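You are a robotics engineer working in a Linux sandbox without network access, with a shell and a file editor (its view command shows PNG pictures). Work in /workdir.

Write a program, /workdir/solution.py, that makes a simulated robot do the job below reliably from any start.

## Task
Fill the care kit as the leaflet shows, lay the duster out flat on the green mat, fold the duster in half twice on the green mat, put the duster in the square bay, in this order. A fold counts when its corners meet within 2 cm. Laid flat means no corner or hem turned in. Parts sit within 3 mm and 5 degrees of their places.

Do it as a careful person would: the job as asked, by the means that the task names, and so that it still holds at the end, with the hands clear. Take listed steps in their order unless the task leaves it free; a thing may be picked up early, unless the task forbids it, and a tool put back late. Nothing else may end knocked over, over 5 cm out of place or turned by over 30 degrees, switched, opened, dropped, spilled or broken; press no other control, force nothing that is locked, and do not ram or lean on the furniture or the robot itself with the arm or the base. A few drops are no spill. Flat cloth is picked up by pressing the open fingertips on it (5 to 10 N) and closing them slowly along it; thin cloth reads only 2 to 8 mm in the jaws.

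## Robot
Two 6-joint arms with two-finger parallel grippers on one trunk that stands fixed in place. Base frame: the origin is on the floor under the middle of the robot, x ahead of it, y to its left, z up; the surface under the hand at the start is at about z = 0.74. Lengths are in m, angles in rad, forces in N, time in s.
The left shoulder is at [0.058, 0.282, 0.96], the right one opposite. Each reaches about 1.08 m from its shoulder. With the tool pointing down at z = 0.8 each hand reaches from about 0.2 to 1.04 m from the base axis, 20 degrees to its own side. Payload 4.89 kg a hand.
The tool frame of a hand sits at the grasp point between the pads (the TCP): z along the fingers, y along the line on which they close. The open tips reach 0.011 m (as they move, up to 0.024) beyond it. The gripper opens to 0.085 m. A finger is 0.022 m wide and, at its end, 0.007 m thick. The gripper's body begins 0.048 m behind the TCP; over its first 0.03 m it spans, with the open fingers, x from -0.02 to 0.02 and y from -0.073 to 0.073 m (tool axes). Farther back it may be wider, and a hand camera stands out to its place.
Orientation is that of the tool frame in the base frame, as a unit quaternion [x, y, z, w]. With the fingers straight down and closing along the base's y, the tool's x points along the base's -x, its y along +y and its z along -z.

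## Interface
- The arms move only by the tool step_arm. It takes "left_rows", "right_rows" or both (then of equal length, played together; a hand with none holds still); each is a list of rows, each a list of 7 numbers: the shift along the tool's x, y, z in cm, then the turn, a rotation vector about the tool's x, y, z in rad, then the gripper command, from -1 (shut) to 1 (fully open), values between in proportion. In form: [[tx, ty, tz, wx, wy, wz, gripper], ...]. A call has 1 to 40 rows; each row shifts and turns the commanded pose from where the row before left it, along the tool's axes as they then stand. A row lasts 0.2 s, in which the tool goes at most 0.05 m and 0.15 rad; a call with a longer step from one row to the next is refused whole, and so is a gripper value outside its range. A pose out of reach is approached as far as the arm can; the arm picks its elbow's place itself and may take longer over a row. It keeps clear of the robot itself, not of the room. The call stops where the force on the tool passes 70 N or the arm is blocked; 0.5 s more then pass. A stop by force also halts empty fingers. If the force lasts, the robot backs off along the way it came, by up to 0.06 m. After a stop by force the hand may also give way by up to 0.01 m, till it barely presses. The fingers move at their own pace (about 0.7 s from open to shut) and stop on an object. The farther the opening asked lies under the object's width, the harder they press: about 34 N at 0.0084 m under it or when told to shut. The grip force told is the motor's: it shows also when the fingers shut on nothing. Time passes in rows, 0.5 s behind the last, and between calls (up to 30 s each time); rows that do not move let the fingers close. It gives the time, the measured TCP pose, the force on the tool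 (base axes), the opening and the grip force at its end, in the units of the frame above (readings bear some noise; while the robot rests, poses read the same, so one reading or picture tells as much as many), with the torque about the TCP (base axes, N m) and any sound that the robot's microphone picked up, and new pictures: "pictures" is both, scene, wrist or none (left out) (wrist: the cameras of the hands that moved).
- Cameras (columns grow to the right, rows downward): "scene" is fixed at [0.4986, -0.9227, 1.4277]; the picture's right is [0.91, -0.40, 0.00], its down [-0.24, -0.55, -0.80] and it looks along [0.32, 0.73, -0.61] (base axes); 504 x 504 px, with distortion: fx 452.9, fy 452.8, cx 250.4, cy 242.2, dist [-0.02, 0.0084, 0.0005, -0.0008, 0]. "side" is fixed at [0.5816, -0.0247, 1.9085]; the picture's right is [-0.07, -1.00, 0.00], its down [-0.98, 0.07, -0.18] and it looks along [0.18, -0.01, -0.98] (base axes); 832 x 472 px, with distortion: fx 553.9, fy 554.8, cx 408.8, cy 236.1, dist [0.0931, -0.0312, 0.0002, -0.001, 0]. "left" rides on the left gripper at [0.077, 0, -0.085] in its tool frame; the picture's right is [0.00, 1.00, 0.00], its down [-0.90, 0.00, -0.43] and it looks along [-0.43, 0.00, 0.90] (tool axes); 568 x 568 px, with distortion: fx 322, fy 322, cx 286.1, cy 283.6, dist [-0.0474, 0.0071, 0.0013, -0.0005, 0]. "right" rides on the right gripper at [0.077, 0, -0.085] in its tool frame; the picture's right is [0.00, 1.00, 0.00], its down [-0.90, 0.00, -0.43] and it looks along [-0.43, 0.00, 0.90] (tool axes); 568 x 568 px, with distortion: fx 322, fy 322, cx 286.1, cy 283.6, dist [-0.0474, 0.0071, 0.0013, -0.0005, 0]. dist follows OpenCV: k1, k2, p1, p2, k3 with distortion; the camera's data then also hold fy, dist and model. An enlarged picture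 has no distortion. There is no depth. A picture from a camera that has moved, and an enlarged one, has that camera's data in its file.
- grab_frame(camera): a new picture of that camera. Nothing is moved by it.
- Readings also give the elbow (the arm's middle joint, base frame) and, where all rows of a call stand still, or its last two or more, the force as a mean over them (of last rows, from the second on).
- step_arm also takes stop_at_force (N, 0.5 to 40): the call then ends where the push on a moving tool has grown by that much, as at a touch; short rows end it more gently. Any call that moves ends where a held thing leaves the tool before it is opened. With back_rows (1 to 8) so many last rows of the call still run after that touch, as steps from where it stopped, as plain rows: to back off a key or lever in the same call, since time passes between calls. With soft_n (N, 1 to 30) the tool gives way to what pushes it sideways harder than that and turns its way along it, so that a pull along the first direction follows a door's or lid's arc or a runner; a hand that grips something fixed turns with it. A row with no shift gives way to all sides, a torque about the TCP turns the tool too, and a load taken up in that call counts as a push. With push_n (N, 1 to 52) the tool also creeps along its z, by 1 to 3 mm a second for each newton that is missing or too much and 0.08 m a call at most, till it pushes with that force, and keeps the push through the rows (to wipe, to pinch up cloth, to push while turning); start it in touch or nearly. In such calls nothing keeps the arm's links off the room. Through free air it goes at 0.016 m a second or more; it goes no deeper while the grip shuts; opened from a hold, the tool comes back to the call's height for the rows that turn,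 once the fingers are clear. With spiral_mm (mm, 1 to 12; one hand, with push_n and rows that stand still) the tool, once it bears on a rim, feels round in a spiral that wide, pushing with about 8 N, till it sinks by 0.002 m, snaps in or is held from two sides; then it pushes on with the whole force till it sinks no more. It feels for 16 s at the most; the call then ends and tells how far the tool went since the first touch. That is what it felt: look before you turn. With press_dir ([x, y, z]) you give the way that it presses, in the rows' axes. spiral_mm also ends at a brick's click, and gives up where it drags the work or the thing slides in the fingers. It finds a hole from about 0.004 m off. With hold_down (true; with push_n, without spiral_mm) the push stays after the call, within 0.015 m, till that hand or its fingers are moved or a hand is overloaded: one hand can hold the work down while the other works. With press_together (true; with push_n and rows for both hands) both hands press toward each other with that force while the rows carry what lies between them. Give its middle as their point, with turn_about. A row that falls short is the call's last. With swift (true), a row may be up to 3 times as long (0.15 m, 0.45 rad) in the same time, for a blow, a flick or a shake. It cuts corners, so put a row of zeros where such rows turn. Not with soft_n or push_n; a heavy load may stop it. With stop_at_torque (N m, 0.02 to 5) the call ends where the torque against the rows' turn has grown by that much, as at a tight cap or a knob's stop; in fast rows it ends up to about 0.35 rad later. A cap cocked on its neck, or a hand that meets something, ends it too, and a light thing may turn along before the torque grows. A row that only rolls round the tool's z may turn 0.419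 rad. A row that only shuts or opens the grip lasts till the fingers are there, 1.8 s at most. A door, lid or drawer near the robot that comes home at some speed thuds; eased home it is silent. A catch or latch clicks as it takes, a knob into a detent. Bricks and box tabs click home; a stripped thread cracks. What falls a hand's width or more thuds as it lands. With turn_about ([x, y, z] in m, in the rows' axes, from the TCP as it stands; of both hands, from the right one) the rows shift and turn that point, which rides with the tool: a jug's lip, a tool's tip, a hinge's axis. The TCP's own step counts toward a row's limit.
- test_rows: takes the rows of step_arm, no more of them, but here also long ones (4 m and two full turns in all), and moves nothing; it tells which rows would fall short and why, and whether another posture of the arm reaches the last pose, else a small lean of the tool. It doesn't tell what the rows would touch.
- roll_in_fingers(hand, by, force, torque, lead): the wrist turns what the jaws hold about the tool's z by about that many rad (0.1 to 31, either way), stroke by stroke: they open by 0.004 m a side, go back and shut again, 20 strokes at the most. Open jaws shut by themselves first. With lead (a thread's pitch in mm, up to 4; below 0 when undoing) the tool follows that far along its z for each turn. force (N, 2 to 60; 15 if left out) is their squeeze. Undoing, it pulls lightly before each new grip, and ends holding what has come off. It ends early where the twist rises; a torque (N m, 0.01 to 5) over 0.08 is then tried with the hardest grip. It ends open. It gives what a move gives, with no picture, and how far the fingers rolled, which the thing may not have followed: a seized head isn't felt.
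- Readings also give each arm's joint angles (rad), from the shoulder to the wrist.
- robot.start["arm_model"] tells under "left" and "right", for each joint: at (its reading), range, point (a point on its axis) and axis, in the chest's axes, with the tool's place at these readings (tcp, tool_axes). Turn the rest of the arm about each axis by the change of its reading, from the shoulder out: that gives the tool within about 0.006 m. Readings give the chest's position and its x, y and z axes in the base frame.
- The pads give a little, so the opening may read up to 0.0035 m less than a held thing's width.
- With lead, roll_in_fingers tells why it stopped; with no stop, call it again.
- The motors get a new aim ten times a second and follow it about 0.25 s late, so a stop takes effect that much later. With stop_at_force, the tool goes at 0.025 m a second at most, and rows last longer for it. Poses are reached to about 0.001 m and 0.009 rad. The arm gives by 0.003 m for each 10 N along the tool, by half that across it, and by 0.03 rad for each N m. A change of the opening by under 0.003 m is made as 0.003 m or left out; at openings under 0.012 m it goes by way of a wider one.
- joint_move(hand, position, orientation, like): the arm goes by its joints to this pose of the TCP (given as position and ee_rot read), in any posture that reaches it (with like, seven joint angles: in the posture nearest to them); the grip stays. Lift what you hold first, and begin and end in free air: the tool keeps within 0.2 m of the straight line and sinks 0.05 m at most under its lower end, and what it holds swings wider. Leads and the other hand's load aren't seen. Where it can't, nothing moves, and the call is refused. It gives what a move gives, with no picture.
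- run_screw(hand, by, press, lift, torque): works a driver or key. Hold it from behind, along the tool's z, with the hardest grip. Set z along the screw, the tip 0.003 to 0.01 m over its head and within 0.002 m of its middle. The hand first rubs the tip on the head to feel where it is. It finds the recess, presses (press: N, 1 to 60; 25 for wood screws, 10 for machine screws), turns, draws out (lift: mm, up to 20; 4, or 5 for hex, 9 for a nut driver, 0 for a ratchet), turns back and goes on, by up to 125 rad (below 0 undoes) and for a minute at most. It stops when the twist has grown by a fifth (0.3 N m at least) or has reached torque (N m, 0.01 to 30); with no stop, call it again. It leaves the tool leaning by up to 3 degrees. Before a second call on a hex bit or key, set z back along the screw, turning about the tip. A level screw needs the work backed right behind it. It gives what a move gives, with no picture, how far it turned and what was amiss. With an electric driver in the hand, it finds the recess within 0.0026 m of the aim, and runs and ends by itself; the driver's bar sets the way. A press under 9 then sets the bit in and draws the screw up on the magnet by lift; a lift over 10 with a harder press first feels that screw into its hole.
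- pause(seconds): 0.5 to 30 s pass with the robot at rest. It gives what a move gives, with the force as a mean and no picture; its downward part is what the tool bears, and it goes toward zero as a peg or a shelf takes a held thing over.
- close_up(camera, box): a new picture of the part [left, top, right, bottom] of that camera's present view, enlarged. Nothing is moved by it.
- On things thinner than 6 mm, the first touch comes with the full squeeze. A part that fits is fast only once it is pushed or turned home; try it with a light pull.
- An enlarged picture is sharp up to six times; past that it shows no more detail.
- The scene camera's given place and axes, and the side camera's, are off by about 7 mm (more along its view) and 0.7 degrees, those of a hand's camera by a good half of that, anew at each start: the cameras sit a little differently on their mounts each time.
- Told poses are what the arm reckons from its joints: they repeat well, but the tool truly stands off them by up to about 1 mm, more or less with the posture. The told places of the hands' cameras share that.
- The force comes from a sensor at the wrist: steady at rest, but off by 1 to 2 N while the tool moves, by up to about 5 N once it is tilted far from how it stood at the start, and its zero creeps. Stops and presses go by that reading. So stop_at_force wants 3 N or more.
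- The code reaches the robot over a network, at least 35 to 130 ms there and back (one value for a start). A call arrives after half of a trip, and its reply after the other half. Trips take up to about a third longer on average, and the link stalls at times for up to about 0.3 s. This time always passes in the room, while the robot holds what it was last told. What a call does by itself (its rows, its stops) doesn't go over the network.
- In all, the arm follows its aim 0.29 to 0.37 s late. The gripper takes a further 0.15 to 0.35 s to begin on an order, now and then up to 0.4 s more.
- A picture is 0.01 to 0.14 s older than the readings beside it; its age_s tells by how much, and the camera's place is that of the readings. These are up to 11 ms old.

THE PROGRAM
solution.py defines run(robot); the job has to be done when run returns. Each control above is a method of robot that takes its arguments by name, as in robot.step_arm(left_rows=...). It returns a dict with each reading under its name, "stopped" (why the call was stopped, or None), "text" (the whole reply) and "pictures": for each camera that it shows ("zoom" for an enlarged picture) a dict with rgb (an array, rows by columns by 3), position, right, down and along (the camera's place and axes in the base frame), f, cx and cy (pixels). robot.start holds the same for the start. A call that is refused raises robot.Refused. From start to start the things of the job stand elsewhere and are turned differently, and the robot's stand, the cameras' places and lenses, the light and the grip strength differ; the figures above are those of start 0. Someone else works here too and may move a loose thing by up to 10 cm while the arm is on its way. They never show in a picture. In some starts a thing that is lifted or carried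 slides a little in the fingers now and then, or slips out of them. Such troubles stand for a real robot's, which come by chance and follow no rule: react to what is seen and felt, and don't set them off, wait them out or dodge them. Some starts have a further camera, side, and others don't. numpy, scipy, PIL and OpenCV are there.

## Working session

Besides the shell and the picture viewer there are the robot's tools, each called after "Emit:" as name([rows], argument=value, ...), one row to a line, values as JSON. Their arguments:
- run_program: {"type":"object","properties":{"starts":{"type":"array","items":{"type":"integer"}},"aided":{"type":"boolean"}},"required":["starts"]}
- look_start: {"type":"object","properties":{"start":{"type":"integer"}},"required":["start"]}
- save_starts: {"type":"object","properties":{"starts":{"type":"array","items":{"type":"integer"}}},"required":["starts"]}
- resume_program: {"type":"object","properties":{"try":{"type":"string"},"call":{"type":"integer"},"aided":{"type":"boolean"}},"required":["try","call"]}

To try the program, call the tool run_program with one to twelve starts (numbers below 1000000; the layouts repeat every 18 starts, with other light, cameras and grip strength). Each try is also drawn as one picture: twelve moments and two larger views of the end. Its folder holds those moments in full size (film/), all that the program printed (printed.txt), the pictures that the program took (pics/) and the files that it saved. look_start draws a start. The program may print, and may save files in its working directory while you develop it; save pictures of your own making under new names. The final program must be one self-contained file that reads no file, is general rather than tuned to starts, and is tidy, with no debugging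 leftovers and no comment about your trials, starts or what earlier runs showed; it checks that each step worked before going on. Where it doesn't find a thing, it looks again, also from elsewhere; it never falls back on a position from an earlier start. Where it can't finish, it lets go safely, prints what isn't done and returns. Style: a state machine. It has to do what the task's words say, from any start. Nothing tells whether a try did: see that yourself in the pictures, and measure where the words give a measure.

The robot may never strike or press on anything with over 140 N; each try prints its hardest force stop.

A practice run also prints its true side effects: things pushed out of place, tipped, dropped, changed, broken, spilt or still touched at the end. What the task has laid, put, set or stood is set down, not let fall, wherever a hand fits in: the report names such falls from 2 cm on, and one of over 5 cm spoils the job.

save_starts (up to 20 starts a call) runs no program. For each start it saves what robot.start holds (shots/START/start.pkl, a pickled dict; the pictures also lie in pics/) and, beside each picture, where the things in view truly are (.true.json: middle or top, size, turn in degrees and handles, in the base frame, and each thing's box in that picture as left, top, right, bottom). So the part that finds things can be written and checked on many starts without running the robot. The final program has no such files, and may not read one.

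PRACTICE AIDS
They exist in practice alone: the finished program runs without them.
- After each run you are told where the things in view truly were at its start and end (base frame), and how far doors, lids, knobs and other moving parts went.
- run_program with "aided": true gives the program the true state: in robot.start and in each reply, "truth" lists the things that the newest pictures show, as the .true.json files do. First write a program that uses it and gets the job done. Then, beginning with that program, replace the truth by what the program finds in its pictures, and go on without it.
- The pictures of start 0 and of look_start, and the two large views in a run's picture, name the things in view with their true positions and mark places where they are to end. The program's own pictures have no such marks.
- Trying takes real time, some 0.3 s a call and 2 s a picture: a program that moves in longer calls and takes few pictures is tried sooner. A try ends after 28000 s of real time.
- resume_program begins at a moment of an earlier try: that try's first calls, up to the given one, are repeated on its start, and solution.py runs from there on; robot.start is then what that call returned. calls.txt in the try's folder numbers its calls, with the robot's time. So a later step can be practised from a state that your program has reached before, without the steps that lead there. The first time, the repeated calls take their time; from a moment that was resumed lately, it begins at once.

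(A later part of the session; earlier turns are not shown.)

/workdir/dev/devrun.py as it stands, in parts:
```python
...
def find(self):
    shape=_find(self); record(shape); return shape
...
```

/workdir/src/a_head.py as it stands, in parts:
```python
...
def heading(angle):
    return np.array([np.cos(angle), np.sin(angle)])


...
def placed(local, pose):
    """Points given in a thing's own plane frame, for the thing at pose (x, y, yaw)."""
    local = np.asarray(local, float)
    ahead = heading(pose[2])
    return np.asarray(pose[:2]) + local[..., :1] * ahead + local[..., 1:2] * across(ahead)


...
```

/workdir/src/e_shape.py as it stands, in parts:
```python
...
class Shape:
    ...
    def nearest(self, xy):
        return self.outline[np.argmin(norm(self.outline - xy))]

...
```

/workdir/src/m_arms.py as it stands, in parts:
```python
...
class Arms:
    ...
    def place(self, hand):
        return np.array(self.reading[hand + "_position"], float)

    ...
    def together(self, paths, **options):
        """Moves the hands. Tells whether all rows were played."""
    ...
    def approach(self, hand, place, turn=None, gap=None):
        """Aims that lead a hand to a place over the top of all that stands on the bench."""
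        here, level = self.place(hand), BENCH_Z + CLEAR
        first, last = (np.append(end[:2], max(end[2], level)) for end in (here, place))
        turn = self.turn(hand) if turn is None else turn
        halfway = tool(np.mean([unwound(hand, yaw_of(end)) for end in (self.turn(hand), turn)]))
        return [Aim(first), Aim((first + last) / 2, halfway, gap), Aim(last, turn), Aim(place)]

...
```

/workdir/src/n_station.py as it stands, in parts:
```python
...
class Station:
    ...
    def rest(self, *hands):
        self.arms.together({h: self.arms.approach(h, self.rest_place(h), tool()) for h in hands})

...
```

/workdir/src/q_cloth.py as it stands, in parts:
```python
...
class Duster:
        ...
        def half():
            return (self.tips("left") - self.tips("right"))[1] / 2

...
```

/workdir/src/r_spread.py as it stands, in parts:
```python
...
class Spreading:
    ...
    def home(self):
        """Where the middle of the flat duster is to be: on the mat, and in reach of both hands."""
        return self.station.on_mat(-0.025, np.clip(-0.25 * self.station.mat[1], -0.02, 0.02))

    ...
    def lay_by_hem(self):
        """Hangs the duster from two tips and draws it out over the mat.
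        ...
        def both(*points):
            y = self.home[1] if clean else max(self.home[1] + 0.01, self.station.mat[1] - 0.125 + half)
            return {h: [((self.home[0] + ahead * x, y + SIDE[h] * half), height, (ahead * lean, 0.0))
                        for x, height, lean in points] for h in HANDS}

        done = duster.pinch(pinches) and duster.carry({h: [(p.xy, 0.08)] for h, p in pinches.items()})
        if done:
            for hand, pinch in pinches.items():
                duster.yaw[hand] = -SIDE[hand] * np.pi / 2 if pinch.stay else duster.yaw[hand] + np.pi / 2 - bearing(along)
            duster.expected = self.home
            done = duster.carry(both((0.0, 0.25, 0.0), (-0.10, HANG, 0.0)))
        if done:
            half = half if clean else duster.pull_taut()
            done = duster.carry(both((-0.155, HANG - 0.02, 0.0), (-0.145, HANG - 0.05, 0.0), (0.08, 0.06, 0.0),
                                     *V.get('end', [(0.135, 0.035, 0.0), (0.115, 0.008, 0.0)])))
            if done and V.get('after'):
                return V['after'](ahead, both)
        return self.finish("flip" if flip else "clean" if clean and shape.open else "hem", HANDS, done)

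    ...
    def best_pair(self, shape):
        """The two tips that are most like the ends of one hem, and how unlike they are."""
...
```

```bash
cd /workdir; cat src/e_shape.py src/b_view.py; cat dev/devrun.py; cat dev/exp.py
```

```text
# ---------------------------------------------------------------- the duster's outline

# A pointed place of the outline: its angle, and the direction in which the cloth lies from it.
# A flat one is where two straight edges would meet squarely; cut is how far the cloth stays short of that.
Tip = namedtuple("Tip", "xy angle inward flat cut", defaults=(False, 0.0))
STEP = 0.002


def is_yellow(view):
    red, blue = view.tone @ RED, view.tone @ BLUE
    return (red + 0.3 * blue < -0.07) & (blue < 0.04) & (red > -0.26) & (red < 0.17)


class Shape:
    """The duster as seen from above. Of several views, the steepest has the say at each place."""

    def __init__(self, views, plan):
        points = lifted(plan.xy, 0.003)
        votes, seen = np.zeros((2, *plan.xy.shape[:2]))
        for view in views:
            weight = view.sees(points) / (0.05 + norm(plan.xy - view.place[:2])) ** 4
            votes += weight * (view.at(view.pixels(points), is_yellow(view).astype(np.float32)) - 0.49)
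            seen += weight
        mask = largest(morph(morph(votes > 0, cv2.MORPH_CLOSE, 1), cv2.MORPH_OPEN, 1))
        mask = ndimage.binary_fill_holes(mask)
        self.views = views
        self.area = mask.sum() * plan.cell ** 2 / DUSTER_SIDE ** 2
        self.found = self.area > 0.03
        if self.found:
            self.unseen = plan.xy[morph(mask, cv2.MORPH_DILATE, 3) & (seen == 0)]
            self.middle = plan.xy[mask].mean(0)
            self.outline = self.even_outline(plan.outline(mask))
            self.length = max(self.span_from(xy) for xy in self.outline[::2])
            self.pose, self.half = self.fit_box()
            self.flaw = self.gap_to(placed(box_outline(*self.half, 25, trim=0.025)[0], self.pose)).max()
            self.open = self.area > 0.84 and self.flaw < 0.022
            self.tips = self.find_corners()
            self.tips += [tip for tip in (self.box_corners() if self.open else self.find_tips())
                          if all(norm(tip.xy - corner.xy) > 0.03 for corner in self.tips)]

    @staticmethod
    def even_outline(border):
        """The border, smoothed and with evenly spaced points."""
        border = ndimage.gaussian_filter1d(border, 1.0, axis=0, mode="wrap")
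        closed = np.vstack([border, border[:1]])
        run = np.append(0, np.cumsum(norm(np.diff(closed, axis=0))))
        return np.column_stack([np.interp(np.arange(0, run[-1], STEP), run, axis) for axis in closed.T])

    def angles(self, arm):
        """At each point of the outline: the inner angle between the points so far on and back, and its middle."""
        on, back = (np.roll(self.outline, way * int(arm / STEP), 0) - self.outline for way in (-1, 1))
        start = np.arctan2(on[:, 1], on[:, 0])
        angle = (np.arctan2(back[:, 1], back[:, 0]) - start) % (2 * np.pi)
        return angle, start + angle / 2

    def find_tips(self):
        sharp = self.angles(0.014)[0]
        angle, middle = self.angles(0.028)
        both = sharp + angle
        peaks = (both == ndimage.minimum_filter1d(both, 21, mode="wrap")) & (both < np.radians(295))
        return [Tip(self.outline[i], angle[i], heading(middle[i])) for i in np.flatnonzero(peaks)]

    def edge_lines(self, way):
        """For each point of the outline, the line through a stretch further on or back: middle, direction, scatter."""
        steps = np.arange(9, 41)
        stretch = self.outline[(np.arange(len(self.outline))[:, None] + way * steps) % len(self.outline)]
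        middle = stretch.mean(1)
        direction = unit(np.einsum("k,nkj->nj", steps - steps.mean(), stretch))
        return middle, direction, np.einsum("nkj,nj->nk", stretch - middle[:, None], across(direction)).std(1)

    def find_corners(self):
        (a, on, rough_on), (b, back, rough_back) = self.edge_lines(1), self.edge_lines(-1)
        angle = np.arctan2(np.sum(across(on) * back, -1), np.sum(on * back, -1))
        meet = a + on * (np.sum((b - a) * across(back), -1) / np.minimum(np.sum(on * across(back), -1), -0.1))[:, None]
        rough = np.maximum(rough_on, rough_back)
        flaw = np.abs(angle - np.pi / 2) / 0.3 + rough / 0.002 + norm(meet - self.outline) / 0.01
        good = (np.abs(angle - np.pi / 2) < 0.27) & (rough < 0.0022) & (norm(meet - self.outline) < 0.022)
        peaks = good & (flaw == ndimage.minimum_filter1d(np.where(good, flaw, np.inf), 41, mode="wrap"))
        return [Tip(meet[i], angle[i], unit(on[i] + back[i]), True, self.gap_to(meet[i])) for i in np.flatnonzero(peaks)]

    def span_from(self, xy):
        return norm(self.outline - xy).max()

    def gap_to(self, points):
        return norm(np.asarray(points)[..., None, :] - self.outline).min(-1)

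    def fit_box(self):
        """The rectangle that the outline follows: its pose and its half sides."""
        centre, size, degrees = cv2.minAreaRect(self.outline.astype(np.float32))
        yaw = wrap(np.radians(degrees), np.pi / 2)
        size = size if abs(wrap(np.radians(degrees) - yaw, np.pi)) < 0.1 else size[::-1]

        def misses(s):
            return np.max(np.abs(placed(self.outline - s[:2], (0, 0, -s[2]))) - s[3:], axis=1)

        box = least_squares(misses, [*centre, yaw, *np.divide(size, 2)], loss="cauchy", f_scale=0.003, x_scale=0.001).x
        return box[:3], box[3:]

    def box_corners(self):
        places = placed(self.half * np.array([(1, 1), (-1, 1), (-1, -1), (1, -1)]), self.pose)
        return [Tip(xy, np.pi / 2, unit(self.pose[:2] - xy), True, self.gap_to(xy)) for xy in places]

    def nearest(self, xy):
        return self.outline[np.argmin(norm(self.outline - xy))]

    def lies_within(self, pose, half):
        return (np.abs(placed(self.outline - pose[:2], (0, 0, -pose[2]))) < half).all()


# ---------------------------------------------------------------- pictures

class View:
    """A picture with its camera.

    mount corrects the camera's told place (shift and turn, in its own axes); bench is the tone
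    in which this camera shows the bench.
    """

    def __init__(self, picture, on_hand=True, mount=None, bench=None):
        self.rgb = np.asarray(picture["rgb"], np.float32)
        self.tone = tones(cv2.GaussianBlur(self.rgb, (0, 0), 0.8)) - (0.0 if bench is None else bench)
        self.likeness = {}
        self.told_place = np.asarray(picture["position"], float)
        self.told_axes = np.column_stack([picture[k] for k in ("right", "down", "along")])
        self.focal = np.array([picture["f"], picture.get("fy", picture["f"])], float)
        self.centre = np.array([picture["cx"], picture["cy"]], float)
        self.dist = np.asarray(picture.get("dist", np.zeros(5)), float)
        self.on_hand = on_hand
        self.set_mount(np.zeros(6) if mount is None else mount)

    def set_mount(self, mount):
        self.place = self.told_place + self.told_axes @ mount[:3]
        self.axes = self.told_axes @ Rot.from_rotvec(mount[3:]).as_matrix()

    def _slopes(self, points):
        local = (np.asarray(points, float) - self.place) @ self.axes
        return local[..., :2] / np.maximum(local[..., 2:], 1e-3)

    def pixels(self, points):
        slopes = np.clip(self._slopes(points), -2, 2)
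        x, y = slopes[..., 0], slopes[..., 1]
        k1, k2, p1, p2, k3 = self.dist
        r2 = x * x + y * y
        k = 1 + r2 * (k1 + r2 * (k2 + r2 * k3))
        bent = np.stack([x * k + 2 * p1 * x * y + p2 * (r2 + 2 * x * x),
                         y * k + p1 * (r2 + 2 * y * y) + 2 * p2 * x * y], -1)
        return bent * self.focal + self.centre

    def sees(self, points):
        """Which points lie in the picture and clear of the hand's own open fingers."""
        uv, slopes = self.pixels(points), self._slopes(points)
        rows, columns = self.rgb.shape[:2]
        seen = (uv > 1).all(-1) & (uv < (columns - 2, rows - 2)).all(-1)
        seen &= (np.abs(slopes) < 1.5).all(-1)
        if self.on_hand:
            seen &= (slopes[..., 1] < 0.11) | (np.abs(slopes[..., 0]) < 0.27) & (slopes[..., 1] < 0.55)
        return seen

    def at(self, uv, image=None):
        """Interpolated picture values at these pixels."""
        image = self.rgb if image is None else image
        flat = np.asarray(uv, np.float32).reshape(-1, 2)
        padded = np.pad(flat, ((0, -len(flat) % 1024), (0, 0))).reshape(-1, 1024, 2)
        values = cv2.remap(image, padded, None, cv2.INTER_LINEAR, borderMode=cv2.BORDER_REPLICATE)
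        return values.reshape(-1, *image.shape[2:])[:len(flat)].reshape(uv.shape[:-1] + image.shape[2:])

    def colours(self, points):
        return self.at(self.pixels(points))

    def onto(self, uv, z):
        """Where the rays through these pixels meet the level z."""
        slopes = cv2.undistortPoints(((uv - self.centre) / self.focal).reshape(-1, 1, 2),
                                     np.eye(3), self.dist).reshape(-1, 2)
        rays = np.column_stack([slopes, np.ones(len(slopes))]) @ self.axes.T
        return self.place[:2] + rays[:, :2] * ((z - self.place[2]) / rays[:, 2])[:, None]


class Plan:
    """A patch of the bench seen from straight above: rows run along x, columns along y."""

    def __init__(self, centre, half_x, half_y, cell):
        self.cell = cell
        self.origin = np.asarray(centre[:2], float) - (half_x, half_y)
        shape = int(2 * half_x / cell) + 1, int(2 * half_y / cell) + 1
        self.xy = self.origin + cell * np.moveaxis(np.indices(shape), 0, -1)

    def draw(self, view, height=0.0):
        points = lifted(self.xy, height)
        return view.colours(points), view.sees(points)

    def cells(self, xy):
        index = np.rint((np.asarray(xy) - self.origin) / self.cell).astype(int)
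        index = np.clip(index, 0, np.subtract(self.xy.shape[:2], 1))
        return index[..., 0], index[..., 1]

    def outline(self, mask):
        """The outer border of the mask's largest piece, anticlockwise as seen from above."""
        borders, _ = cv2.findContours(mask.astype(np.uint8), cv2.RETR_EXTERNAL, cv2.CHAIN_APPROX_NONE)
        border = self.origin + self.cell * max(borders, key=cv2.contourArea)[:, 0, ::-1]
        return border if cv2.contourArea(border.astype(np.float32), True) > 0 else border[::-1]


RED, BLUE, LIGHT = np.eye(3)


def tones(rgb):
    """Log colour: red over green, blue over green, and brightness."""
    logs = np.log(rgb + 4.0)
    return np.stack([logs[..., 0] - logs[..., 1], logs[..., 2] - logs[..., 1], logs[..., 1]], -1)


def is_green(rgb):
    tone = tones(rgb)
    return (tone[..., 0] < -0.22) & (tone[..., 1] < 0.12) & (rgb[..., 1] > 25)


def is_wood(rgb):
    tone = tones(rgb)
    return ((tone[..., 0] > 0.1) & (tone[..., 0] < 0.48) & (tone[..., 1] < -0.28)
            & (tone[..., 1] > -0.85) & (rgb[..., 0] > 70))


def largest(mask):
    labels, count = ndimage.label(mask)
    if not count:
        return mask
    return labels == 1 + np.argmax(np.bincount(labels.ravel())[1:])


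def disc(radius):
    return cv2.getStructuringElement(cv2.MORPH_ELLIPSE, (2 * radius + 1, 2 * radius + 1))


def morph(mask, operation, radius):
    return cv2.morphologyEx(mask.astype(np.uint8), operation, disc(radius)) > 0


def find_steps(view, image, points, normals, reach):
    """Looks across each space point, within reach along its plane normal, for a rise in image.

    Gives the pixels of the steepest rises and their slopes, zero where there is none.
    """
    centre = view.pixels(points)
    way = view.pixels(points + 0.001 * np.pad(normals, ((0, 0), (0, 1)))) - centre
    span = int(np.ceil(min(reach * 2000 * np.median(norm(way)), 200))) + 4
    offsets = np.arange(-span, span + 1) / 2
    uv = centre[:, None] + unit(way)[:, None] * offsets[:, None]
    beside = unit(across(way))[:, None, None] * np.arange(-2, 3)[:, None]
    profile = view.at(uv[:, :, None] + beside, image.astype(np.float32)).mean(2)
    score = ndimage.gaussian_filter1d(profile, 2.0, axis=1, order=1, mode="nearest")
    peak = 1 + np.argmax(score[:, 1:-1], axis=1)
    rows = np.arange(len(points))
    before, top, after = (score[rows, peak + k] for k in (-1, 0, 1))
    shift = np.clip(0.5 * (before - after) / np.minimum(before - 2 * top + after, -1e-6), -1, 1)
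    edge = centre + unit(way) * (offsets[peak] + shift / 2)[:, None]
    return edge, np.where(view.sees(points) & (top >= before) & (top >= after), top, 0.0)


# ---------------------------------------------------------------- the mat

def spot_mat(views):
    """Rough pose of the green mat from any pictures, or None."""
    plan = Plan((0.8, 0.0), 0.45, 0.8, 0.005)
    votes = np.zeros(plan.xy.shape[:2], np.float32)
    for view in views:
        rgb, seen = plan.draw(view)
        votes += seen * (is_green(rgb) * 1.0 - is_wood(rgb))
    size = int(MAT_SIDE / plan.cell)
    best, pose = 0.25 * size * size, None
    for yaw in np.radians(np.arange(-44, 45, 2)):
        stencil = np.zeros((2 * size + 1, 2 * size + 1), np.float32)
        cv2.fillConvexPoly(stencil, cv2.boxPoints(((size, size), (size, size), -np.degrees(yaw))).round().astype(int), 1)
        score = cv2.filter2D(votes, -1, stencil * size * size / stencil.sum(), borderType=cv2.BORDER_CONSTANT)
        if score.max() > best:
            best = score.max()
            pose = np.append(plan.xy[np.unravel_index(score.argmax(), score.shape)], yaw)
    return pose


def fit_mat(views, pose, mount=None):
    """Fits the mat's edges. Without a given mount, the camera's mount is fitted too.

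    Gives (mat pose, mount), or None where too little of the edges is found.
    """
    local, local_normals = box_outline(MAT_SIDE / 2, MAT_SIDE / 2, 70, trim=0.004)
    free = mount is None
    state = np.concatenate([pose, [0.0], np.zeros(6) if free else mount])
    anchor = state[3:].copy()
    give = np.array([0.0005] + [0.004] * 3 + [0.008] * 3) * (1 if free else 1e-3)
    for reach in (0.025, 0.005, 0.003):
        found = []
        for view in views:
            view.set_mount(state[4:])
            points = lifted(placed(local, state[:3]))
            normals = placed(local_normals, (0, 0, state[2]))
            edge, score = find_steps(view, view.rgb @ (1, 0, -1), points, normals, reach)
            on_bench = view.onto(edge, BENCH_Z)
            good = ((score > 2) & is_green(view.colours(lifted(on_bench - 0.004 * normals)))
                    & is_wood(view.colours(lifted(on_bench + 0.004 * normals))))
            if good.sum() > 10:
                found.append((view, edge[good], local_normals[good]))
        if not found or np.abs(np.concatenate([f[2] for f in found])).sum(0).min() < 20:
            return None

        def misses(s):
            out = [0.0005 * (s[3:] - anchor) / give]
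            for view, edge, outward in found:
                view.set_mount(s[4:])
                offset = view.onto(edge, BENCH_Z) - s[:2]
                out.append(np.sum(offset * placed(outward, (0, 0, s[2])), -1) - MAT_SIDE / 2 - s[3])
            return np.concatenate(out)

        state = least_squares(misses, state, loss="soft_l1", f_scale=0.0005, x_scale=0.001, max_nfev=25).x
    if np.median(np.abs(misses(state))) > 0.001:
        return None
    return state[:3], state[4:]
import sys, inspect, functools, traceback
exec(open('/workdir/dev/lib.py').read())
T0=time.time(); LOG=open('log.txt','w')
def log(*a): print(*a,file=LOG,flush=True)
def short(x):
    if isinstance(x,Shape): return 'S'
    if isinstance(x,View): return 'V'
    if isinstance(x,Part): return x.name
    if isinstance(x,Rot): return 'R'
    if isinstance(x,np.ndarray): return str(np.round(x,4).tolist()) if x.size<9 else 'A%s'%(x.shape,)
    if isinstance(x,(float,np.floating)): return '%.4g'%x
    if isinstance(x,dict): return '{'+','.join('%s:%s'%(k,short(v)) for k,v in x.items())+'}'
    if isinstance(x,(list,tuple)): return '('+','.join(map(short,x[:8]))+')'
    if inspect.ismethod(x): return x.__name__
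    return str(x)[:40]
TRUTH={}
class Proxy:
    def __init__(s,r): s.r=r; s.start=r.start; s.Refused=r.Refused; s.n=0; s.note(r.start)
    def note(s,r):
        for t in r.get('truth') or []: TRUTH[t['name'].split()[-1]]=t
    def __getattr__(s,name):
        def call(**k):
            r=getattr(s.r,name)(**k); s.n+=1; s.note(r)
            who='<'.join(f.function for f in inspect.stack(0)[1:6] if f.function not in('together','move','call','wrapped','run','<module>','_run_code','_run_module_as_main'))
            if name=='step_arm':
                hs=[h for h in HANDS if h+'_rows' in k]
                log('   #%d t=%.0f/%.0f'%(s.n,r['clock'],time.time()-T0),who,{a:b for a,b in k.items() if 'rows' not in a} or '',*['%s%s F%s w%.1f'%(h[0],np.round(r[h+'_position'],4).tolist(),r[h+'_wrist_force'],1000*r[h+'_gripper_width']) for h in hs],('STOP '+r['stopped'][:90]) if r['stopped'] else '')
                m=re.search(r'[^\n]*(short|reach|block|itself)[^\n]*',r['text'])
                if m: log('   TEXT',m.group(0)[:400])
            elif name=='grab_frame':
                tr={t['name'].split()[-1]:t for t in r.get('truth') or []}
                log('   #%d pic'%s.n,k['camera'],*['%s%s%s'%(n,t['centre'],' TILT%s'%t['tilt'] if t.get('tilt') else '') for n,t in tr.items() if n in WATCH and 'centre' in t],*([tr['duster']['own_corners'],tr['duster']['lies_open'],tr['duster']['top_z']] if 'duster' in tr and 'cloth' in WATCH else []))
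            return r
        return call
WATCH={'tin','brush','bottle','slicker','tray'}
def trace(cls,*names):
    for n in names:
        def mk(f,n):
            @functools.wraps(f)
            def wrapped(*a,**k):
                r=f(*a,**k); log(n+short(a[1:] if cls else a),'->',short(r)); return r
            return wrapped
        if cls: setattr(cls,n,mk(getattr(cls,n),n))
        else: globals()[n]=mk(globals()[n],n)
trace(Kit,'find_part','stage_part','insert_part','check_part','check_kit','stand_part_up','inspect','is_seated','grasp','seat','carry')
trace(None,'fit_tray','fit_mat')
_cal=Station.calibrate
def calibrate(self,hand):
    _cal(self,hand); pickle.dump(dict(mount=self.mount,bench=self.bench,mat=self.mat),open('cal.pkl','wb'))
Station.calibrate=calibrate

def drawshape(views,shape,centre,half=0.27,extra=(),cell=0.001):
    plan=Plan(centre,half*0.8,half,cell); im=plan.draw(views[0],0.003)[0].clip(0,255).astype(np.uint8).copy()
    def px(p): q=(np.asarray(p)[:2]-plan.origin)/plan.cell; return int(round(q[1])),int(round(q[0]))
    for t in shape.tips:
        if t.flat: cv2.putText(im,'%.0f'%(t.cut*1000),px(t.xy-0.014*t.inward+(0.006,-0.01)),0,0.6,(255,255,255),2)
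    for p in extra: cv2.circle(im,px(p),5,(255,0,255),1)
    return im
NS=[0]; LASTV=[]
def corners(): return np.array(TRUTH['duster']['own_corners']) if 'duster' in TRUTH else np.zeros((0,3))
def record(shape,tag=''):
    d=TRUTH.get('duster',{})
    im=drawshape(shape.views,shape,shape.middle,extra=corners())
    cv2.putText(im,'%s.%d %s a%.3f o%s'%(START,NS[0],tag,shape.area,d.get('lies_open')),(4,16),0,0.55,(255,255,255),2)
    cv2.imwrite('s%02d.png'%NS[0],im[:,:,::-1])
    K=corners(); D=[round(1000*norm(K[i]-K[j])) for i,j in ((0,1),(2,3),(0,3),(1,2),(0,2),(1,3))] if len(K) else ''
    log('SHAPE',NS[0],tag,'area %.3f'%shape.area,'open',d.get('lies_open'),'top',d.get('top_z'),'box',short(shape.pose),np.round(2000*shape.half).tolist(),'flaw %.0f'%(1000*shape.flaw),'cuts',[round(1000*t.cut) for t in shape.tips if t.flat],'D',D,'corners',K.tolist()); NS[0]+=1
_find=Duster.find
def find(self):
    shape=_find(self); record(shape); return shape
Duster.find=find
_lac=Duster.look_at_corners
def lac(self):
    shape=_lac(self); NS[0]-=1; record(shape,'c'); return shape
Duster.look_at_corners=lac
trace(Spreading,'survey','lay_by_corner','lay_by_hem','best_pair','diagonal','finish','brush_corners')
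trace(Duster,'pinch','carry','pull_taut')
trace(Folding,'fold_once','fold_again','pack')
START=int(re.search(r'start(\d+)',os.getcwd()).group(1)) if 'start' in os.getcwd() else 0
V={}
_run=run
def run(robot):
    _run(Proxy(robot))
def skip_kit():
    def find_part(self):
        st=self.station; c=st.mat[1]; k=0; st.look('left',(0.7,c+0.33),0.3)
        for name,w in (('tin',.055),('brush',.032),('bottle',.034),('slicker',.024)):
            t=TRUTH[name]; xy=np.array(t['centre'][:2])
            if xy[1]<c+0.42 and xy[0]>0.65 or xy[1]<c+0.25:
                yaw=wrap(np.radians(t['yaw']-90),np.pi) if name=='brush' else 0
                to=np.array([0.62+0.07*k,c+0.62]); k+=1
                self.arms.move('left',*self.arms.approach('left',lifted(xy,0.04),tool(yaw),min(w+0.025,OPEN)),Aim(gap=w-0.01))
                self.arms.move('left',*self.arms.approach('left',lifted(to,0.042),tool(1.57)),Aim(gap=OPEN),Aim(lifted(to,CLEAR)))
        return self.then
    Kit.find_part=find_part
def resumed(robot,run):
    C=pickle.load(open('/workdir/runs/%s/cal.pkl'%run,'rb')); st=Station(Proxy(robot)); st.mount,st.bench,st.mat=C['mount'],C['bench'],C['mat']
    for h in HANDS: st.arms.gap[h]=SHUT if st.arms.width(h)<0.01 else min(st.arms.width(h),OPEN)
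    return st
def turn_no(name):
    f='/workdir/dev/count_'+name; n=int(open(f).read()) if os.path.exists(f) else 0; open(f,'w').write(str(n+1)); return n
def job(robot,run):
    st=resumed(robot,run); du=Duster(st); sp=Spreading(du); kit=Kit(st,sp.survey); kit.waiting=[]; kit.tray=np.array([0.78,round(st.mat[1],2)-0.31,0.0])
    fo=Folding(du,kit,sp); sp.then=fo.fold_once; du.expected=sp.home
    return st,du,sp,fo
def play(state):
    while state is not None: state=state()
NZ=[0]
def zoom(st,hand,xy,half=0.04,tag=''):
    v=View(st.robot.grab_frame(camera=hand)['pictures'][hand],mount=st.mount[hand]); u=v.pixels(lifted(xy,0.004)); r=norm(v.pixels(lifted(np.add(xy[:2],(0,half)),0.004))-u)
    box=[int(np.clip(a,0,567)) for a in (u[0]-r,u[1]-r,u[0]+r,u[1]+r)]
    im=np.asarray(st.robot.close_up(camera=hand,box=box)['pictures']['zoom']['rgb']).copy()
    cv2.putText(im,tag,(4,26),0,0.9,(255,255,255),2); cv2.imwrite('z%02d.png'%NZ[0],im[:,:,::-1]); NZ[0]+=1; log('ZOOM',tag,corners().tolist())
def scene(st,xy,tag='',h=0.07,half=0.24,cam='scene'):
    v=View(st.robot.start['pictures'][cam] if cam in st.robot.start.get('pictures',{}) else st.robot.grab_frame(camera=cam)['pictures'][cam],on_hand=False)
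    u=v.pixels(lifted(xy,h)); r=half*v.focal[0]/norm(lifted(xy,h)-v.place)
    box=[int(np.clip(a,0,503)) for a in (u[0]-r,u[1]-r*0.8,u[0]+r,u[1]+r*0.8)]
    im=np.asarray(st.robot.close_up(camera=cam,box=box)['pictures']['zoom']['rgb']).copy()
    cv2.putText(im,tag,(4,26),0,0.9,(255,255,255),2); cv2.imwrite('z%02d.png'%NZ[0],im[:,:,::-1]); NZ[0]+=1; log('SCENE',tag,corners().tolist())
exec(open('/workdir/dev/exp.py').read())
def run(robot):
    st,du,sp,fo=job(robot,'018_start21'); A=st.arms
    def release(ahead,both,pull=False):
        sp.last=Lay('hem',[du.tips(h)[:2] for h in HANDS]); ex=np.array([ahead,0,0.])
        A.together({h:[Aim(A.place(h)-0.008*UP,speed=CREEP)] for h in HANDS},stop_at_force=3)
        at={h:du.tips(h)[:2] for h in HANDS}
        A.together({h:[Aim(gap=0.03)] for h in HANDS})
        A.together({h:[Aim(A.place(h)+0.03*UP,speed=0.05)] for h in HANDS})
        if pull:
            A.together({h:[du.aim(h,at[h]+0.008*ex[:2],0.03),du.aim(h,at[h]+0.008*ex[:2],0.02)] for h in HANDS})
            A.together({h:[du.aim(h,at[h]+0.008*ex[:2],0.001,speed=CREEP)] for h in HANDS},stop_at_force=3)
            A.together({h:[Aim(A.place(h)+0.02*ex,speed=0.03)] for h in HANDS},push_n=3)
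        A.together({h:[Aim(A.place(h)+0.06*UP,speed=CARRY)] for h in HANDS})
    ends=[([(0.14,0.035,0.0),(0.115,0.008,0.0)],False),([(0.145,0.035,0.5),(0.125,0.008,0.5)],False),([(0.135,0.035,0.5),(0.115,0.008,0.5)],True),([(0.135,0.035,0.0),(0.11,0.008,0.0)],True),([(0.145,0.035,0.5),(0.125,0.008,0.5)],False)]
    du.find()
    for end,pull in ends:
        V.update(end=end,after=lambda a,b:release(a,b,pull)); log('VARIANT',end,pull)
        sp.pair=sp.best_pair(du.shape)[1]; sp.lay_by_hem(); du.find()
```

```bash
cd /workdir; cat dev/ops.py; python3 dev/ops.py 031 | cut -c1-200 | head -150; cat dev/last.sh dev/z.py dev/sheet.py dev/sum.sh
```

```text
import re,sys,glob,ast
import numpy as np
for d in sorted(glob.glob('/workdir/runs/%s_*'%sys.argv[1]),key=lambda d:int(d.split('start')[1])):
    if sys.argv[2:] and d.split('start')[1] not in sys.argv[2:]: continue
    L=open(d+'/log.txt').read().split('\n'); out=[]; S={}
    for l in L:
        if l.startswith('SHAPE'):
            n=int(l.split()[1]); a=float(re.search(r'area ([\d.]+)',l).group(1)); K=np.array(ast.literal_eval(l.split('corners')[1].strip()))
            box=re.search(r'\] \[([\d.]+), ([\d.]+)\] flaw',l); cuts=re.search(r'cuts (\[.*?\])',l).group(1)
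            t='%d:%.2f'%(n,a)
            if len(K):
                z=''.join(' %d'%round(1000*(k[2]-.741)) for k in K)
                D=np.linalg.norm(K[:,None]-K,axis=2)*1000; D2=np.linalg.norm(K[:,None,:2]-K[:,:2],axis=2)*1000
                if a>0.84: t+=' %sx%s c%s z%s'%(box.group(1)[:-2],box.group(2)[:-2],cuts.replace(' ',''),z)
                elif D.max()<90: t+=' %sx%s F2 3D%d xy%d z%s'%(box.group(1)[:-2],box.group(2)[:-2],D.max(),D2.max(),z)
                elif min(max(D[0,1],D[2,3]),max(D[0,3],D[1,2]))<60 and a>0.44: t+=' %sx%s F1 3D%d xy%d z%s'%(box.group(1)[:-2],box.group(2)[:-2],min(max(D[0,1],D[2,3]),max(D[0,3],D[1,2])),min(max(D2[0,1],D2[2,3]),max(D2[0,3],D2[1,2])),z)
            if n in S: out[S[n]]='['+t+']'
            else: S[n]=len(out); out.append('['+t+']')
        m=re.match(r'finish\((\w+),.*,(\w+)\)',l)
        if m: out.append(m.group(1)+('' if m.group(2)=='True' else '-FAIL'))
        m=re.match(r'(brush_corners|fold_once|fold_again|pack|\w+_x)\(',l)
        if m and m.group(1)=='brush_corners': out.append('brush')
    print(d.split('_')[-1],' '.join(out)); print()
start36 [0:0.17] corner-FAIL [1:0.20] corner [2:0.37] hem [3:0.68] hem [4:0.85 252x293 c[4,2,5,7] z 0 0 1 3] hem [5:0.93 287x290 c[11,2,1,1] z 0 0 1 0] brush [6:0.96 292x295 c[17,2,2,4] z 0 0 0 0] cle

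start37 [0:0.18] corner [1:0.27] hem [2:0.64] hem [3:0.81] hem [4:0.87 264x289 c[1,1,7,2] z 0 2 0 0] clean [5:0.85 262x290 c[1,1,12,1] z 0 0 0 2] brush [6:0.86 262x294 c[1,2,2,5] z 0 0 0 2] clean [7:0

start38 [0:0.23] corner [1:0.40] hem [2:0.49] hem-FAIL [3:0.48] hem [4:0.74] hem [5:0.92 285x289 c[7,4,1,2] z 7 1 0 0] [6:0.49 147x294 F1 3D12 xy12 z 9 0 0 0] [7:0.25 149x151 F2 3D37 xy37 z 10 1 0 6] 

start39 [0:0.17] corner [1:0.30] hem [2:0.50] hem [3:0.92 287x292 c[3,4,1,4] z 0 7 7 7] clean [4:0.85 277x282 c[3,1,4,8] z 10 13 7 19] hem [5:0.85 263x290 c[5,1,7,7] z 9 2 0 12] clean [6:0.88 281x285 

start40 [0:0.20] corner [1:0.38] hem-FAIL [2:0.36] hem [3:0.41] hem [4:0.83] hem [5:0.87 262x291 c[4,1,18,3] z 3 0 0 13] brush [6:0.88 267x291 c[4,0,2,1] z 3 0 0 15] clean [7:0.94 287x291 c[3,3,3,14] 

start41 [0:0.27] corner [1:0.29] hem [2:0.50] hem [3:0.68] hem [4:0.89 280x288 c[3,4,4] z 0 2 11 0] hem [5:0.86 264x291 c[1,2,3,3] z 0 0 5 0] clean [6:0.95 290x293 c[2,1,2,4] z 0 0 9 0] [7:0.49 146x29

start42 [0:0.22] corner [1:0.44] hem [2:0.53] hem-FAIL [3:0.52] hem [4:0.88 264x293 c[6,5,2,12] z 0 2 1 0] brush [5:0.88 265x294 c[6,3,3,2] z 0 2 0 0] clean [6:0.92 278x294 c[1,1,3,3] z 8 5 3 0] clean

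start43 [0:0.17] corner [1:0.29] hem [2:0.33] hem-FAIL [3:0.33] hem [4:0.50] hem [5:0.90 276x291 c[8,5,1,7] z 0 0 0 5] clean [6:0.90 280x290 c[4,7,3,2] z 0 2 2 1] clean [7:0.91 278x293 c[5,3,2,5] z 0 

start44 [0:0.31] corner [1:0.30] hem [2:0.45] hem [3:0.81] hem [4:0.91 280x289 c[3,4,2,2] z 0 0 9 0] clean [5:0.89 280x289 c[6,3,1] z 0 1 3 0] hem [6:0.85 262x289 c[7,3,2,3] z 0 0 6 0] clean [7:0.91 2

start45 [0:0.19] corner [1:0.32] hem [2:0.52] hem [3:0.92 285x290 c[1,2,4,1] z 7 0 0 4] clean [4:0.92 281x292 c[1,6,1,3] z 12 1 3 12] clean [5:0.92 282x291 c[2,4,1,6] z 2 8 0 9] [6:0.48 145x297 F1 3D1

start46 [0:0.23] corner [1:0.34] hem [2:0.57] hem [3:0.91 279x291 c[4,1,2,3] z 1 0 0 2] clean [4:0.89 266x293 c[2,3,7,8] z 2 0 0 0] clean [5:0.92 280x293 c[4,6,4,2] z 1 0 0 8] clean [6:0.91 273x294 c[

start47 [0:0.22] corner [1:0.27] hem [2:0.43] hem [3:0.80] hem [4:0.90 274x292 c[2,5,4,2] z 5 0 6 4] clean [5:0.88 265x290 c[1,1,8,1] z 4 4 9 1] clean [6:0.89 268x292 c[5,4,3,4] z 7 0 7 4] clean [7:0.

#!/bin/bash
# last.sh cols H pattern
cd /workdir; d=$(ls -d runs/* | tail -1); echo $d; grep "${3:-SHAPE\|ZOOM\|SCENE\|STOP\|False}" $d/log.txt | cut -c1-250; tail -5 $d/printed.txt; python3 dev/z.py $1 $2 $(basename $d | cut -c1-3); date
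exec(open('/workdir/dev/lib.py').read())
F=[f for r in sys.argv[3:] for f in sorted(glob.glob('/workdir/runs/%s_*/[zs][0-9]*.png'%r),key=os.path.getmtime)]
tile([cv2.imread(f)[:,:,::-1] for f in F],int(sys.argv[1]),H=int(sys.argv[2]))
exec(open('/workdir/dev/lib.py').read())
# sheet.py run first last H [starts]
run,a,b,H=sys.argv[1],int(sys.argv[2]),int(sys.argv[3]),int(sys.argv[4]); ims=[]
D=sorted(glob.glob('/workdir/runs/%s_*'%run),key=lambda d:int(d.split('start')[1]))
if sys.argv[5:]: D=[d for d in D if d.split('start')[1] in sys.argv[5:]]
for d in D:
    F=sorted(glob.glob(d+'/s[0-9]*.png')); F=F[a:b] if b else F[a:]
    n=(b-a) if b else -a
    row=[cv2.imread(f)[:,:,::-1] for f in F]
    if row: ims+=row+[np.zeros_like(row[0])]*(n-len(row))
tile(ims,n*max(1,int(1900/(n*H*1.25))),H=H)
#!/bin/bash
# one line of states per try
for d in /workdir/runs/$1_*; do echo "== $(basename $d): $(grep -o '^[a-z_]*()\|left the tool\|^grasp(.*False\|^seat.*False\|^is_seated.*False\|^tray_is.*False\|spiral_mm\|push_n\|TILT[0-9][0-9][0-9]*' $d/log.txt | sed -e 's/()//; s/(.*False/-NO/; s/_part//' | grep -v '^find$' | uniq | tr '\n' ' ')"; done
```

```bash
cd /workdir; python3 - <<'E'
import re
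p='src/r_spread.py'; s=open(p).read()
s=s.replace("""(0.08, 0.06, 0.0),
                                     *V.get('end', [(0.135, 0.035, 0.0), (0.115, 0.008, 0.0)])))""","""
                                     *V.get('end', [(0.08, 0.05, 0.0), (0.12, 0.012, 0.0)])))""")
s=s.replace("((self.home[0] + ahead * x, y","((self.home[0] + ahead * (x + V.get('over', 0.0)), y")
open(p,'w').write(s)
E
cat > dev/exp.py <<'E'
def slide(du,at,shift,push=5):
    A=du.arms
    for h in HANDS: du.yaw[h]=-SIDE[h]*np.pi/2
    du.station.rest(*HANDS)
    above={h:du.aim(h,at[h],0.02,level=True) for h in HANDS}
    A.together({h:A.approach(h,a.place,a.turn,SHUT) for h,a in above.items()})
    A.together({h:[du.aim(h,at[h],0.001,level=True,speed=CREEP)] for h in HANDS},stop_at_force=3)
    A.together({h:[Aim(rows=2),Aim(A.place(h)+np.append(shift,0),speed=0.04)] for h in HANDS},push_n=push)
    A.together({h:[Aim(A.place(h)+0.06*UP,speed=CARRY)] for h in HANDS})
def run(robot):
    st,du,sp,fo=job(robot,'018_start21'); A=st.arms
    du.find(); V['over']=0.03
    for end,d,push in (([(0.08,0.05,0),(0.12,0.012,0)],0.05,5),([(0.08,0.05,0),(0.12,0.012,0)],0.05,5),([(0.08,0.06,0),(0.115,0.035,0),(0.112,0.01,0)],0.05,4),([(0.08,0.06,0),(0.115,0.035,0),(0.112,0.01,0)],0.05,4)):
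        V.update(end=end); log('VARIANT',end,d)
        sp.pair=sp.best_pair(du.shape)[1]; sp.lay_by_hem(); s=du.find()
        way=np.sign(s.middle[0]-sp.last.held[0][0])
        at={h:s.nearest(placed((way*s.half[0],SIDE[h]*0.115),s.pose))-way*0.011*heading(s.pose[2]) for h in HANDS}
        slide(du,at,way*d*heading(s.pose[2]),push); du.find()
E
grep -n "end'" -B1 -A2 src/r_spread.py
```

```text
103-            done = duster.carry(both((-0.155, HANG - 0.02, 0.0), (-0.145, HANG - 0.05, 0.0), 
104:                                     *V.get('end', [(0.08, 0.05, 0.0), (0.12, 0.012, 0.0)])))
105-            if done and V.get('after'):
106-                return V['after'](ahead, both)
```

Emit:
resume_program(try="018_start21", call=124, aided=true)

```text
start 21: the program ran to its end; ended at 572 s after 99 calls; force stops 0; side effects: none; picture: runs/036_start21/film.png
truly, at the start (base frame, m): wax tin middle [0.725, 0.244, 0.753], turned -62.0 degrees; horsehair brush middle [0.645, 0.254, 0.756], turned 6.0 degrees; balm bottle middle [0.671, 0.442, 0.779], turned -17.0 degrees; edge slicker middle [0.757, 0.354, 0.771], turned 117.0 degrees; duster middle [0.907, 0.333, 0.762], its own corners [[0.869, 0.446, 0.741], [0.887, 0.329, 0.741], [0.985, 0.302, 0.742], [0.839, 0.326, 0.741]], 18% lying open; green mat top [0.79, 0.04, 0.74], turned -90.0 degrees; square bay top [0.738, -0.27, 0.745], turned -90.0 degrees; care kit tray middle [0.78, -0.27, 0.751], turned -90.0 degrees
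truly, at the end (base frame, m): wax tin middle [0.619, 0.656, 0.753], turned 19.0 degrees; horsehair brush middle [0.69, 0.659, 0.756], turned -180.0 degrees; balm bottle middle [0.76, 0.659, 0.779], turned 73.0 degrees; edge slicker middle [0.831, 0.658, 0.771], turned -153.0 degrees; duster middle [0.764, 0.033, 0.741], its own corners [[0.619, 0.183, 0.741], [0.618, -0.112, 0.741], [0.91, -0.115, 0.741], [0.912, 0.178, 0.744]], 100% lying open; green mat top [0.79, 0.04, 0.74], turned -90.0 degrees; square bay top [0.738, -0.27, 0.745], turned -90.0 degrees; care kit tray middle [0.78, -0.27, 0.751], turned -90.0 degrees
truly, parts that move: door lever turns from 0 (shut) to 40 (open) degrees: -0 at the start, -0 to -0 on the way, -0 at the end
```

```bash
cd /workdir; dev/last.sh 5 300 'SHAPE\|STOP\|False\|slide'
```

```text
runs/036_start21
SHAPE 0  area 0.961 open 0.98 top 0.752 box [0.7643, 0.0331, -0.0103] [289.0, 297.0] flaw 6 cuts [13, 7, 1, 4] D [278, 293, 286, 270, 414, 383] corners [[0.622, 0.183, 0.741], [0.638, -0.095, 0.741], [0.907, -0.117, 0.741], [0.908, 0.176, 0.743]]
SHAPE 1  area 0.897 open 0.92 top 0.763 box [0.7331, 0.0278, 0.004] [267.0, 295.0] flaw 14 cuts [5, 4, 1, 12] D [270, 295, 283, 269, 409, 379] corners [[0.581, 0.171, 0.741], [0.6, -0.098, 0.741], [0.868, -0.121, 0.743], [0.864, 0.174, 0.744]]
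   #17 t=363/109 rest<slide  l[0.6183, 0.4399, 0.9808] F[-0.6, 0.7, -0.1] w85.1 r[0.6208, -0.36, 0.9793] F[0.2, -0.6, -0.4] w36.5 
   #18 t=367/113 slide  l[0.8507, 0.1429, 0.7842] F[0.0, 0.5, 0.4] w0.0 r[0.8567, -0.0855, 0.7855] F[-0.3, -0.5, 0.3] w0.0 
   #19 t=369/117 slide {'stop_at_force': 3} l[0.8512, 0.1441, 0.7657] F[-0.4, 0.1, 1.0] w0.0 r[0.8565, -0.0864, 0.7657] F[-0.3, -1.3, -0.2] w0.0 
   #20 t=372/125 slide {'push_n': 5} l[0.9004, 0.1435, 0.7653] F[-2.5, -0.2, 5.6] w0.0 r[0.9054, -0.0863, 0.7651] F[-2.2, -0.2, 5.7] w0.0 
   #21 t=373/129 slide  l[0.9008, 0.1443, 0.8227] F[-0.8, 0.3, 0.1] w0.0 r[0.9061, -0.0872, 0.8212] F[-0.3, -0.8, -0.8] w0.0 
SHAPE 2  area 0.987 open 0.98 top 0.751 box [0.766, 0.0265, 0.0067] [295.0, 297.0] flaw 5 cuts [3, 2, 2, 3] D [286, 294, 294, 292, 419, 406] corners [[0.618, 0.174, 0.741], [0.623, -0.112, 0.741], [0.915, -0.121, 0.741], [0.912, 0.173, 0.744]]
   #36 t=410/229 let_go<finish<lay_by_hem {'stop_at_force': 3} l[0.9144, 0.1428, 0.7717] F[-0.5, -0.1, -1.0] w2.4 r[0.9148, -0.0857, 0.7739] F[-0.2, -0.3, 0.2] w2.4 STOP stopped in row 3 (right hand): the force on the tool changed by as much as was a
SHAPE 3  area 0.926 open 0.93 top 0.768 box [0.8027, 0.0328, -0.0175] [282.0, 296.0] flaw 12 cuts [3, 1, 5, 2] D [290, 281, 288, 270, 396, 402] corners [[0.665, 0.183, 0.741], [0.665, -0.107, 0.741], [0.935, -0.107, 0.741], [0.953, 0.173, 0.742]]
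   #42 t=424/252 rest<slide  l[0.6211, 0.4395, 0.9784] F[-0.1, 0.0, -0.3] w85.1 r[0.62, -0.3599, 0.9801] F[0.0, -1.4, -1.0] w36.5 
   #43 t=428/259 slide  l[0.6734, 0.1504, 0.7853] F[-0.3, 0.3, 0.1] w0.0 r[0.6751, -0.0778, 0.7855] F[-1.0, -1.1, -0.1] w0.0 
   #44 t=430/266 slide {'stop_at_force': 3} l[0.6728, 0.1511, 0.766] F[-0.5, 0.4, 0.1] w0.0 r[0.6757, -0.0784, 0.7658] F[-0.3, -0.3, 0.2] w0.0 
   #45 t=432/277 slide {'push_n': 5} l[0.6233, 0.1516, 0.7654] F[1.4, 0.0, 4.7] w0.0 r[0.6274, -0.0775, 0.7651] F[1.8, -1.3, 4.5] w0.0 
   #46 t=434/281 slide  l[0.623, 0.1524, 0.8229] F[-0.8, 0.6, -0.2] w0.0 r[0.6264, -0.0777, 0.8226] F[-0.1, 0.2, -0.9] w0.0 
SHAPE 4  area 0.985 open 1.0 top 0.748 box [0.7632, 0.0339, -0.0042] [295.0, 296.0] flaw 4 cuts [6, 5, 3, 3] D [294, 293, 293, 293, 419, 411] corners [[0.617, 0.184, 0.741], [0.618, -0.11, 0.741], [0.911, -0.114, 0.744], [0.91, 0.179, 0.743]]
SHAPE 5  area 0.930 open 0.95 top 0.762 box [0.7299, 0.0273, -0.0075] [279.0, 296.0] flaw 9 cuts [10, 6, 1, 8] D [287, 294, 281, 283, 407, 403] corners [[0.588, 0.173, 0.741], [0.586, -0.114, 0.741], [0.869, -0.121, 0.744], [0.869, 0.173, 0.744]]
   #64 t=480/403 rest<slide  l[0.6207, 0.4401, 0.9797] F[-0.4, -0.3, 0.5] w85.1 r[0.6201, -0.3604, 0.9796] F[0.3, -1.2, -0.8] w35.5 
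   #65 t=484/407 slide  l[0.8557, 0.1414, 0.7839] F[-0.1, 0.4, -0.2] w0.0 r[0.8582, -0.0878, 0.7844] F[-0.3, 0.0, 0.2] w0.0 
   #66 t=486/410 slide {'stop_at_force': 3} l[0.8574, 0.1415, 0.7654] F[-0.5, 0.6, 1.8] w0.0 r[0.8591, -0.0883, 0.7655] F[0.4, -0.6, 0.9] w0.0 
   #67 t=489/421 slide {'push_n': 4} l[0.9069, 0.1407, 0.7655] F[-2.2, 0.0, 3.7] w0.0 r[0.9079, -0.0875, 0.7652] F[-1.4, -0.7, 3.3] w0.0 
   #68 t=490/425 slide  l[0.9074, 0.1418, 0.8228] F[0.0, 0.3, -0.6] w0.0 r[0.9084, -0.0877, 0.823] F[-0.3, -1.7, -1.2] w0.0 
SHAPE 6  area 0.988 open 1.0 top 0.749 box [0.7689, 0.0266, -0.0028] [296.0, 297.0] flaw 3 cuts [6, 3, 2, 3] D [293, 294, 291, 291, 416, 411] corners [[0.625, 0.176, 0.741], [0.625, -0.117, 0.741], [0.916, -0.121, 0.741], [0.916, 0.173, 0.744]]
SHAPE 7  area 0.923 open 0.93 top 0.763 box [0.8006, 0.033, -0.0044] [277.0, 297.0] flaw 8 cuts [3, 0, 9, 2] D [294, 286, 279, 282, 406, 401] corners [[0.667, 0.183, 0.741], [0.664, -0.111, 0.741], [0.946, -0.112, 0.741], [0.946, 0.174, 0.741]]
   #92 t=554/612 rest<slide  l[0.6204, 0.4396, 0.9801] F[-1.0, 0.4, 0.2] w85.1 r[0.6198, -0.3609, 0.9795] F[-0.3, -0.3, -0.4] w85.1 
   #93 t=558/619 slide  l[0.6752, 0.1476, 0.7849] F[-0.4, 0.6, 0.3] w0.0 r[0.6733, -0.0796, 0.7845] F[-0.1, -1.6, 0.8] w0.0 
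   #94 t=560/625 slide {'stop_at_force': 3} l[0.6747, 0.1482, 0.7658] F[-0.3, 0.4, 1.2] w0.0 r[0.6737, -0.0803, 0.7659] F[0.2, -0.4, 0.1] w0.0 STOP stopped in row 5 (left hand): the force on the tool changed by as much as was asked; the c
   #95 t=562/639 slide {'push_n': 4} l[0.6254, 0.1486, 0.7655] F[0.4, 0.5, 4.6] w0.0 r[0.6255, -0.0805, 0.7655] F[1.3, -0.2, 3.9] w0.0 
   #96 t=564/645 slide  l[0.6247, 0.1486, 0.8236] F[-0.3, 0.5, -0.3] w0.0 r[0.624, -0.0804, 0.8226] F[0.0, -0.1, -1.2] w0.0 
SHAPE 8  area 0.988 open 1.0 top 0.749 box [0.7632, 0.0328, -0.006] [296.0, 297.0] flaw 2 cuts [6, 6, 3, 3] D [295, 293, 293, 292, 417, 413] corners [[0.619, 0.183, 0.741], [0.618, -0.112, 0.741], [0.91, -0.115, 0.741], [0.912, 0.178, 0.744]]
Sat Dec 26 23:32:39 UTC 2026
```

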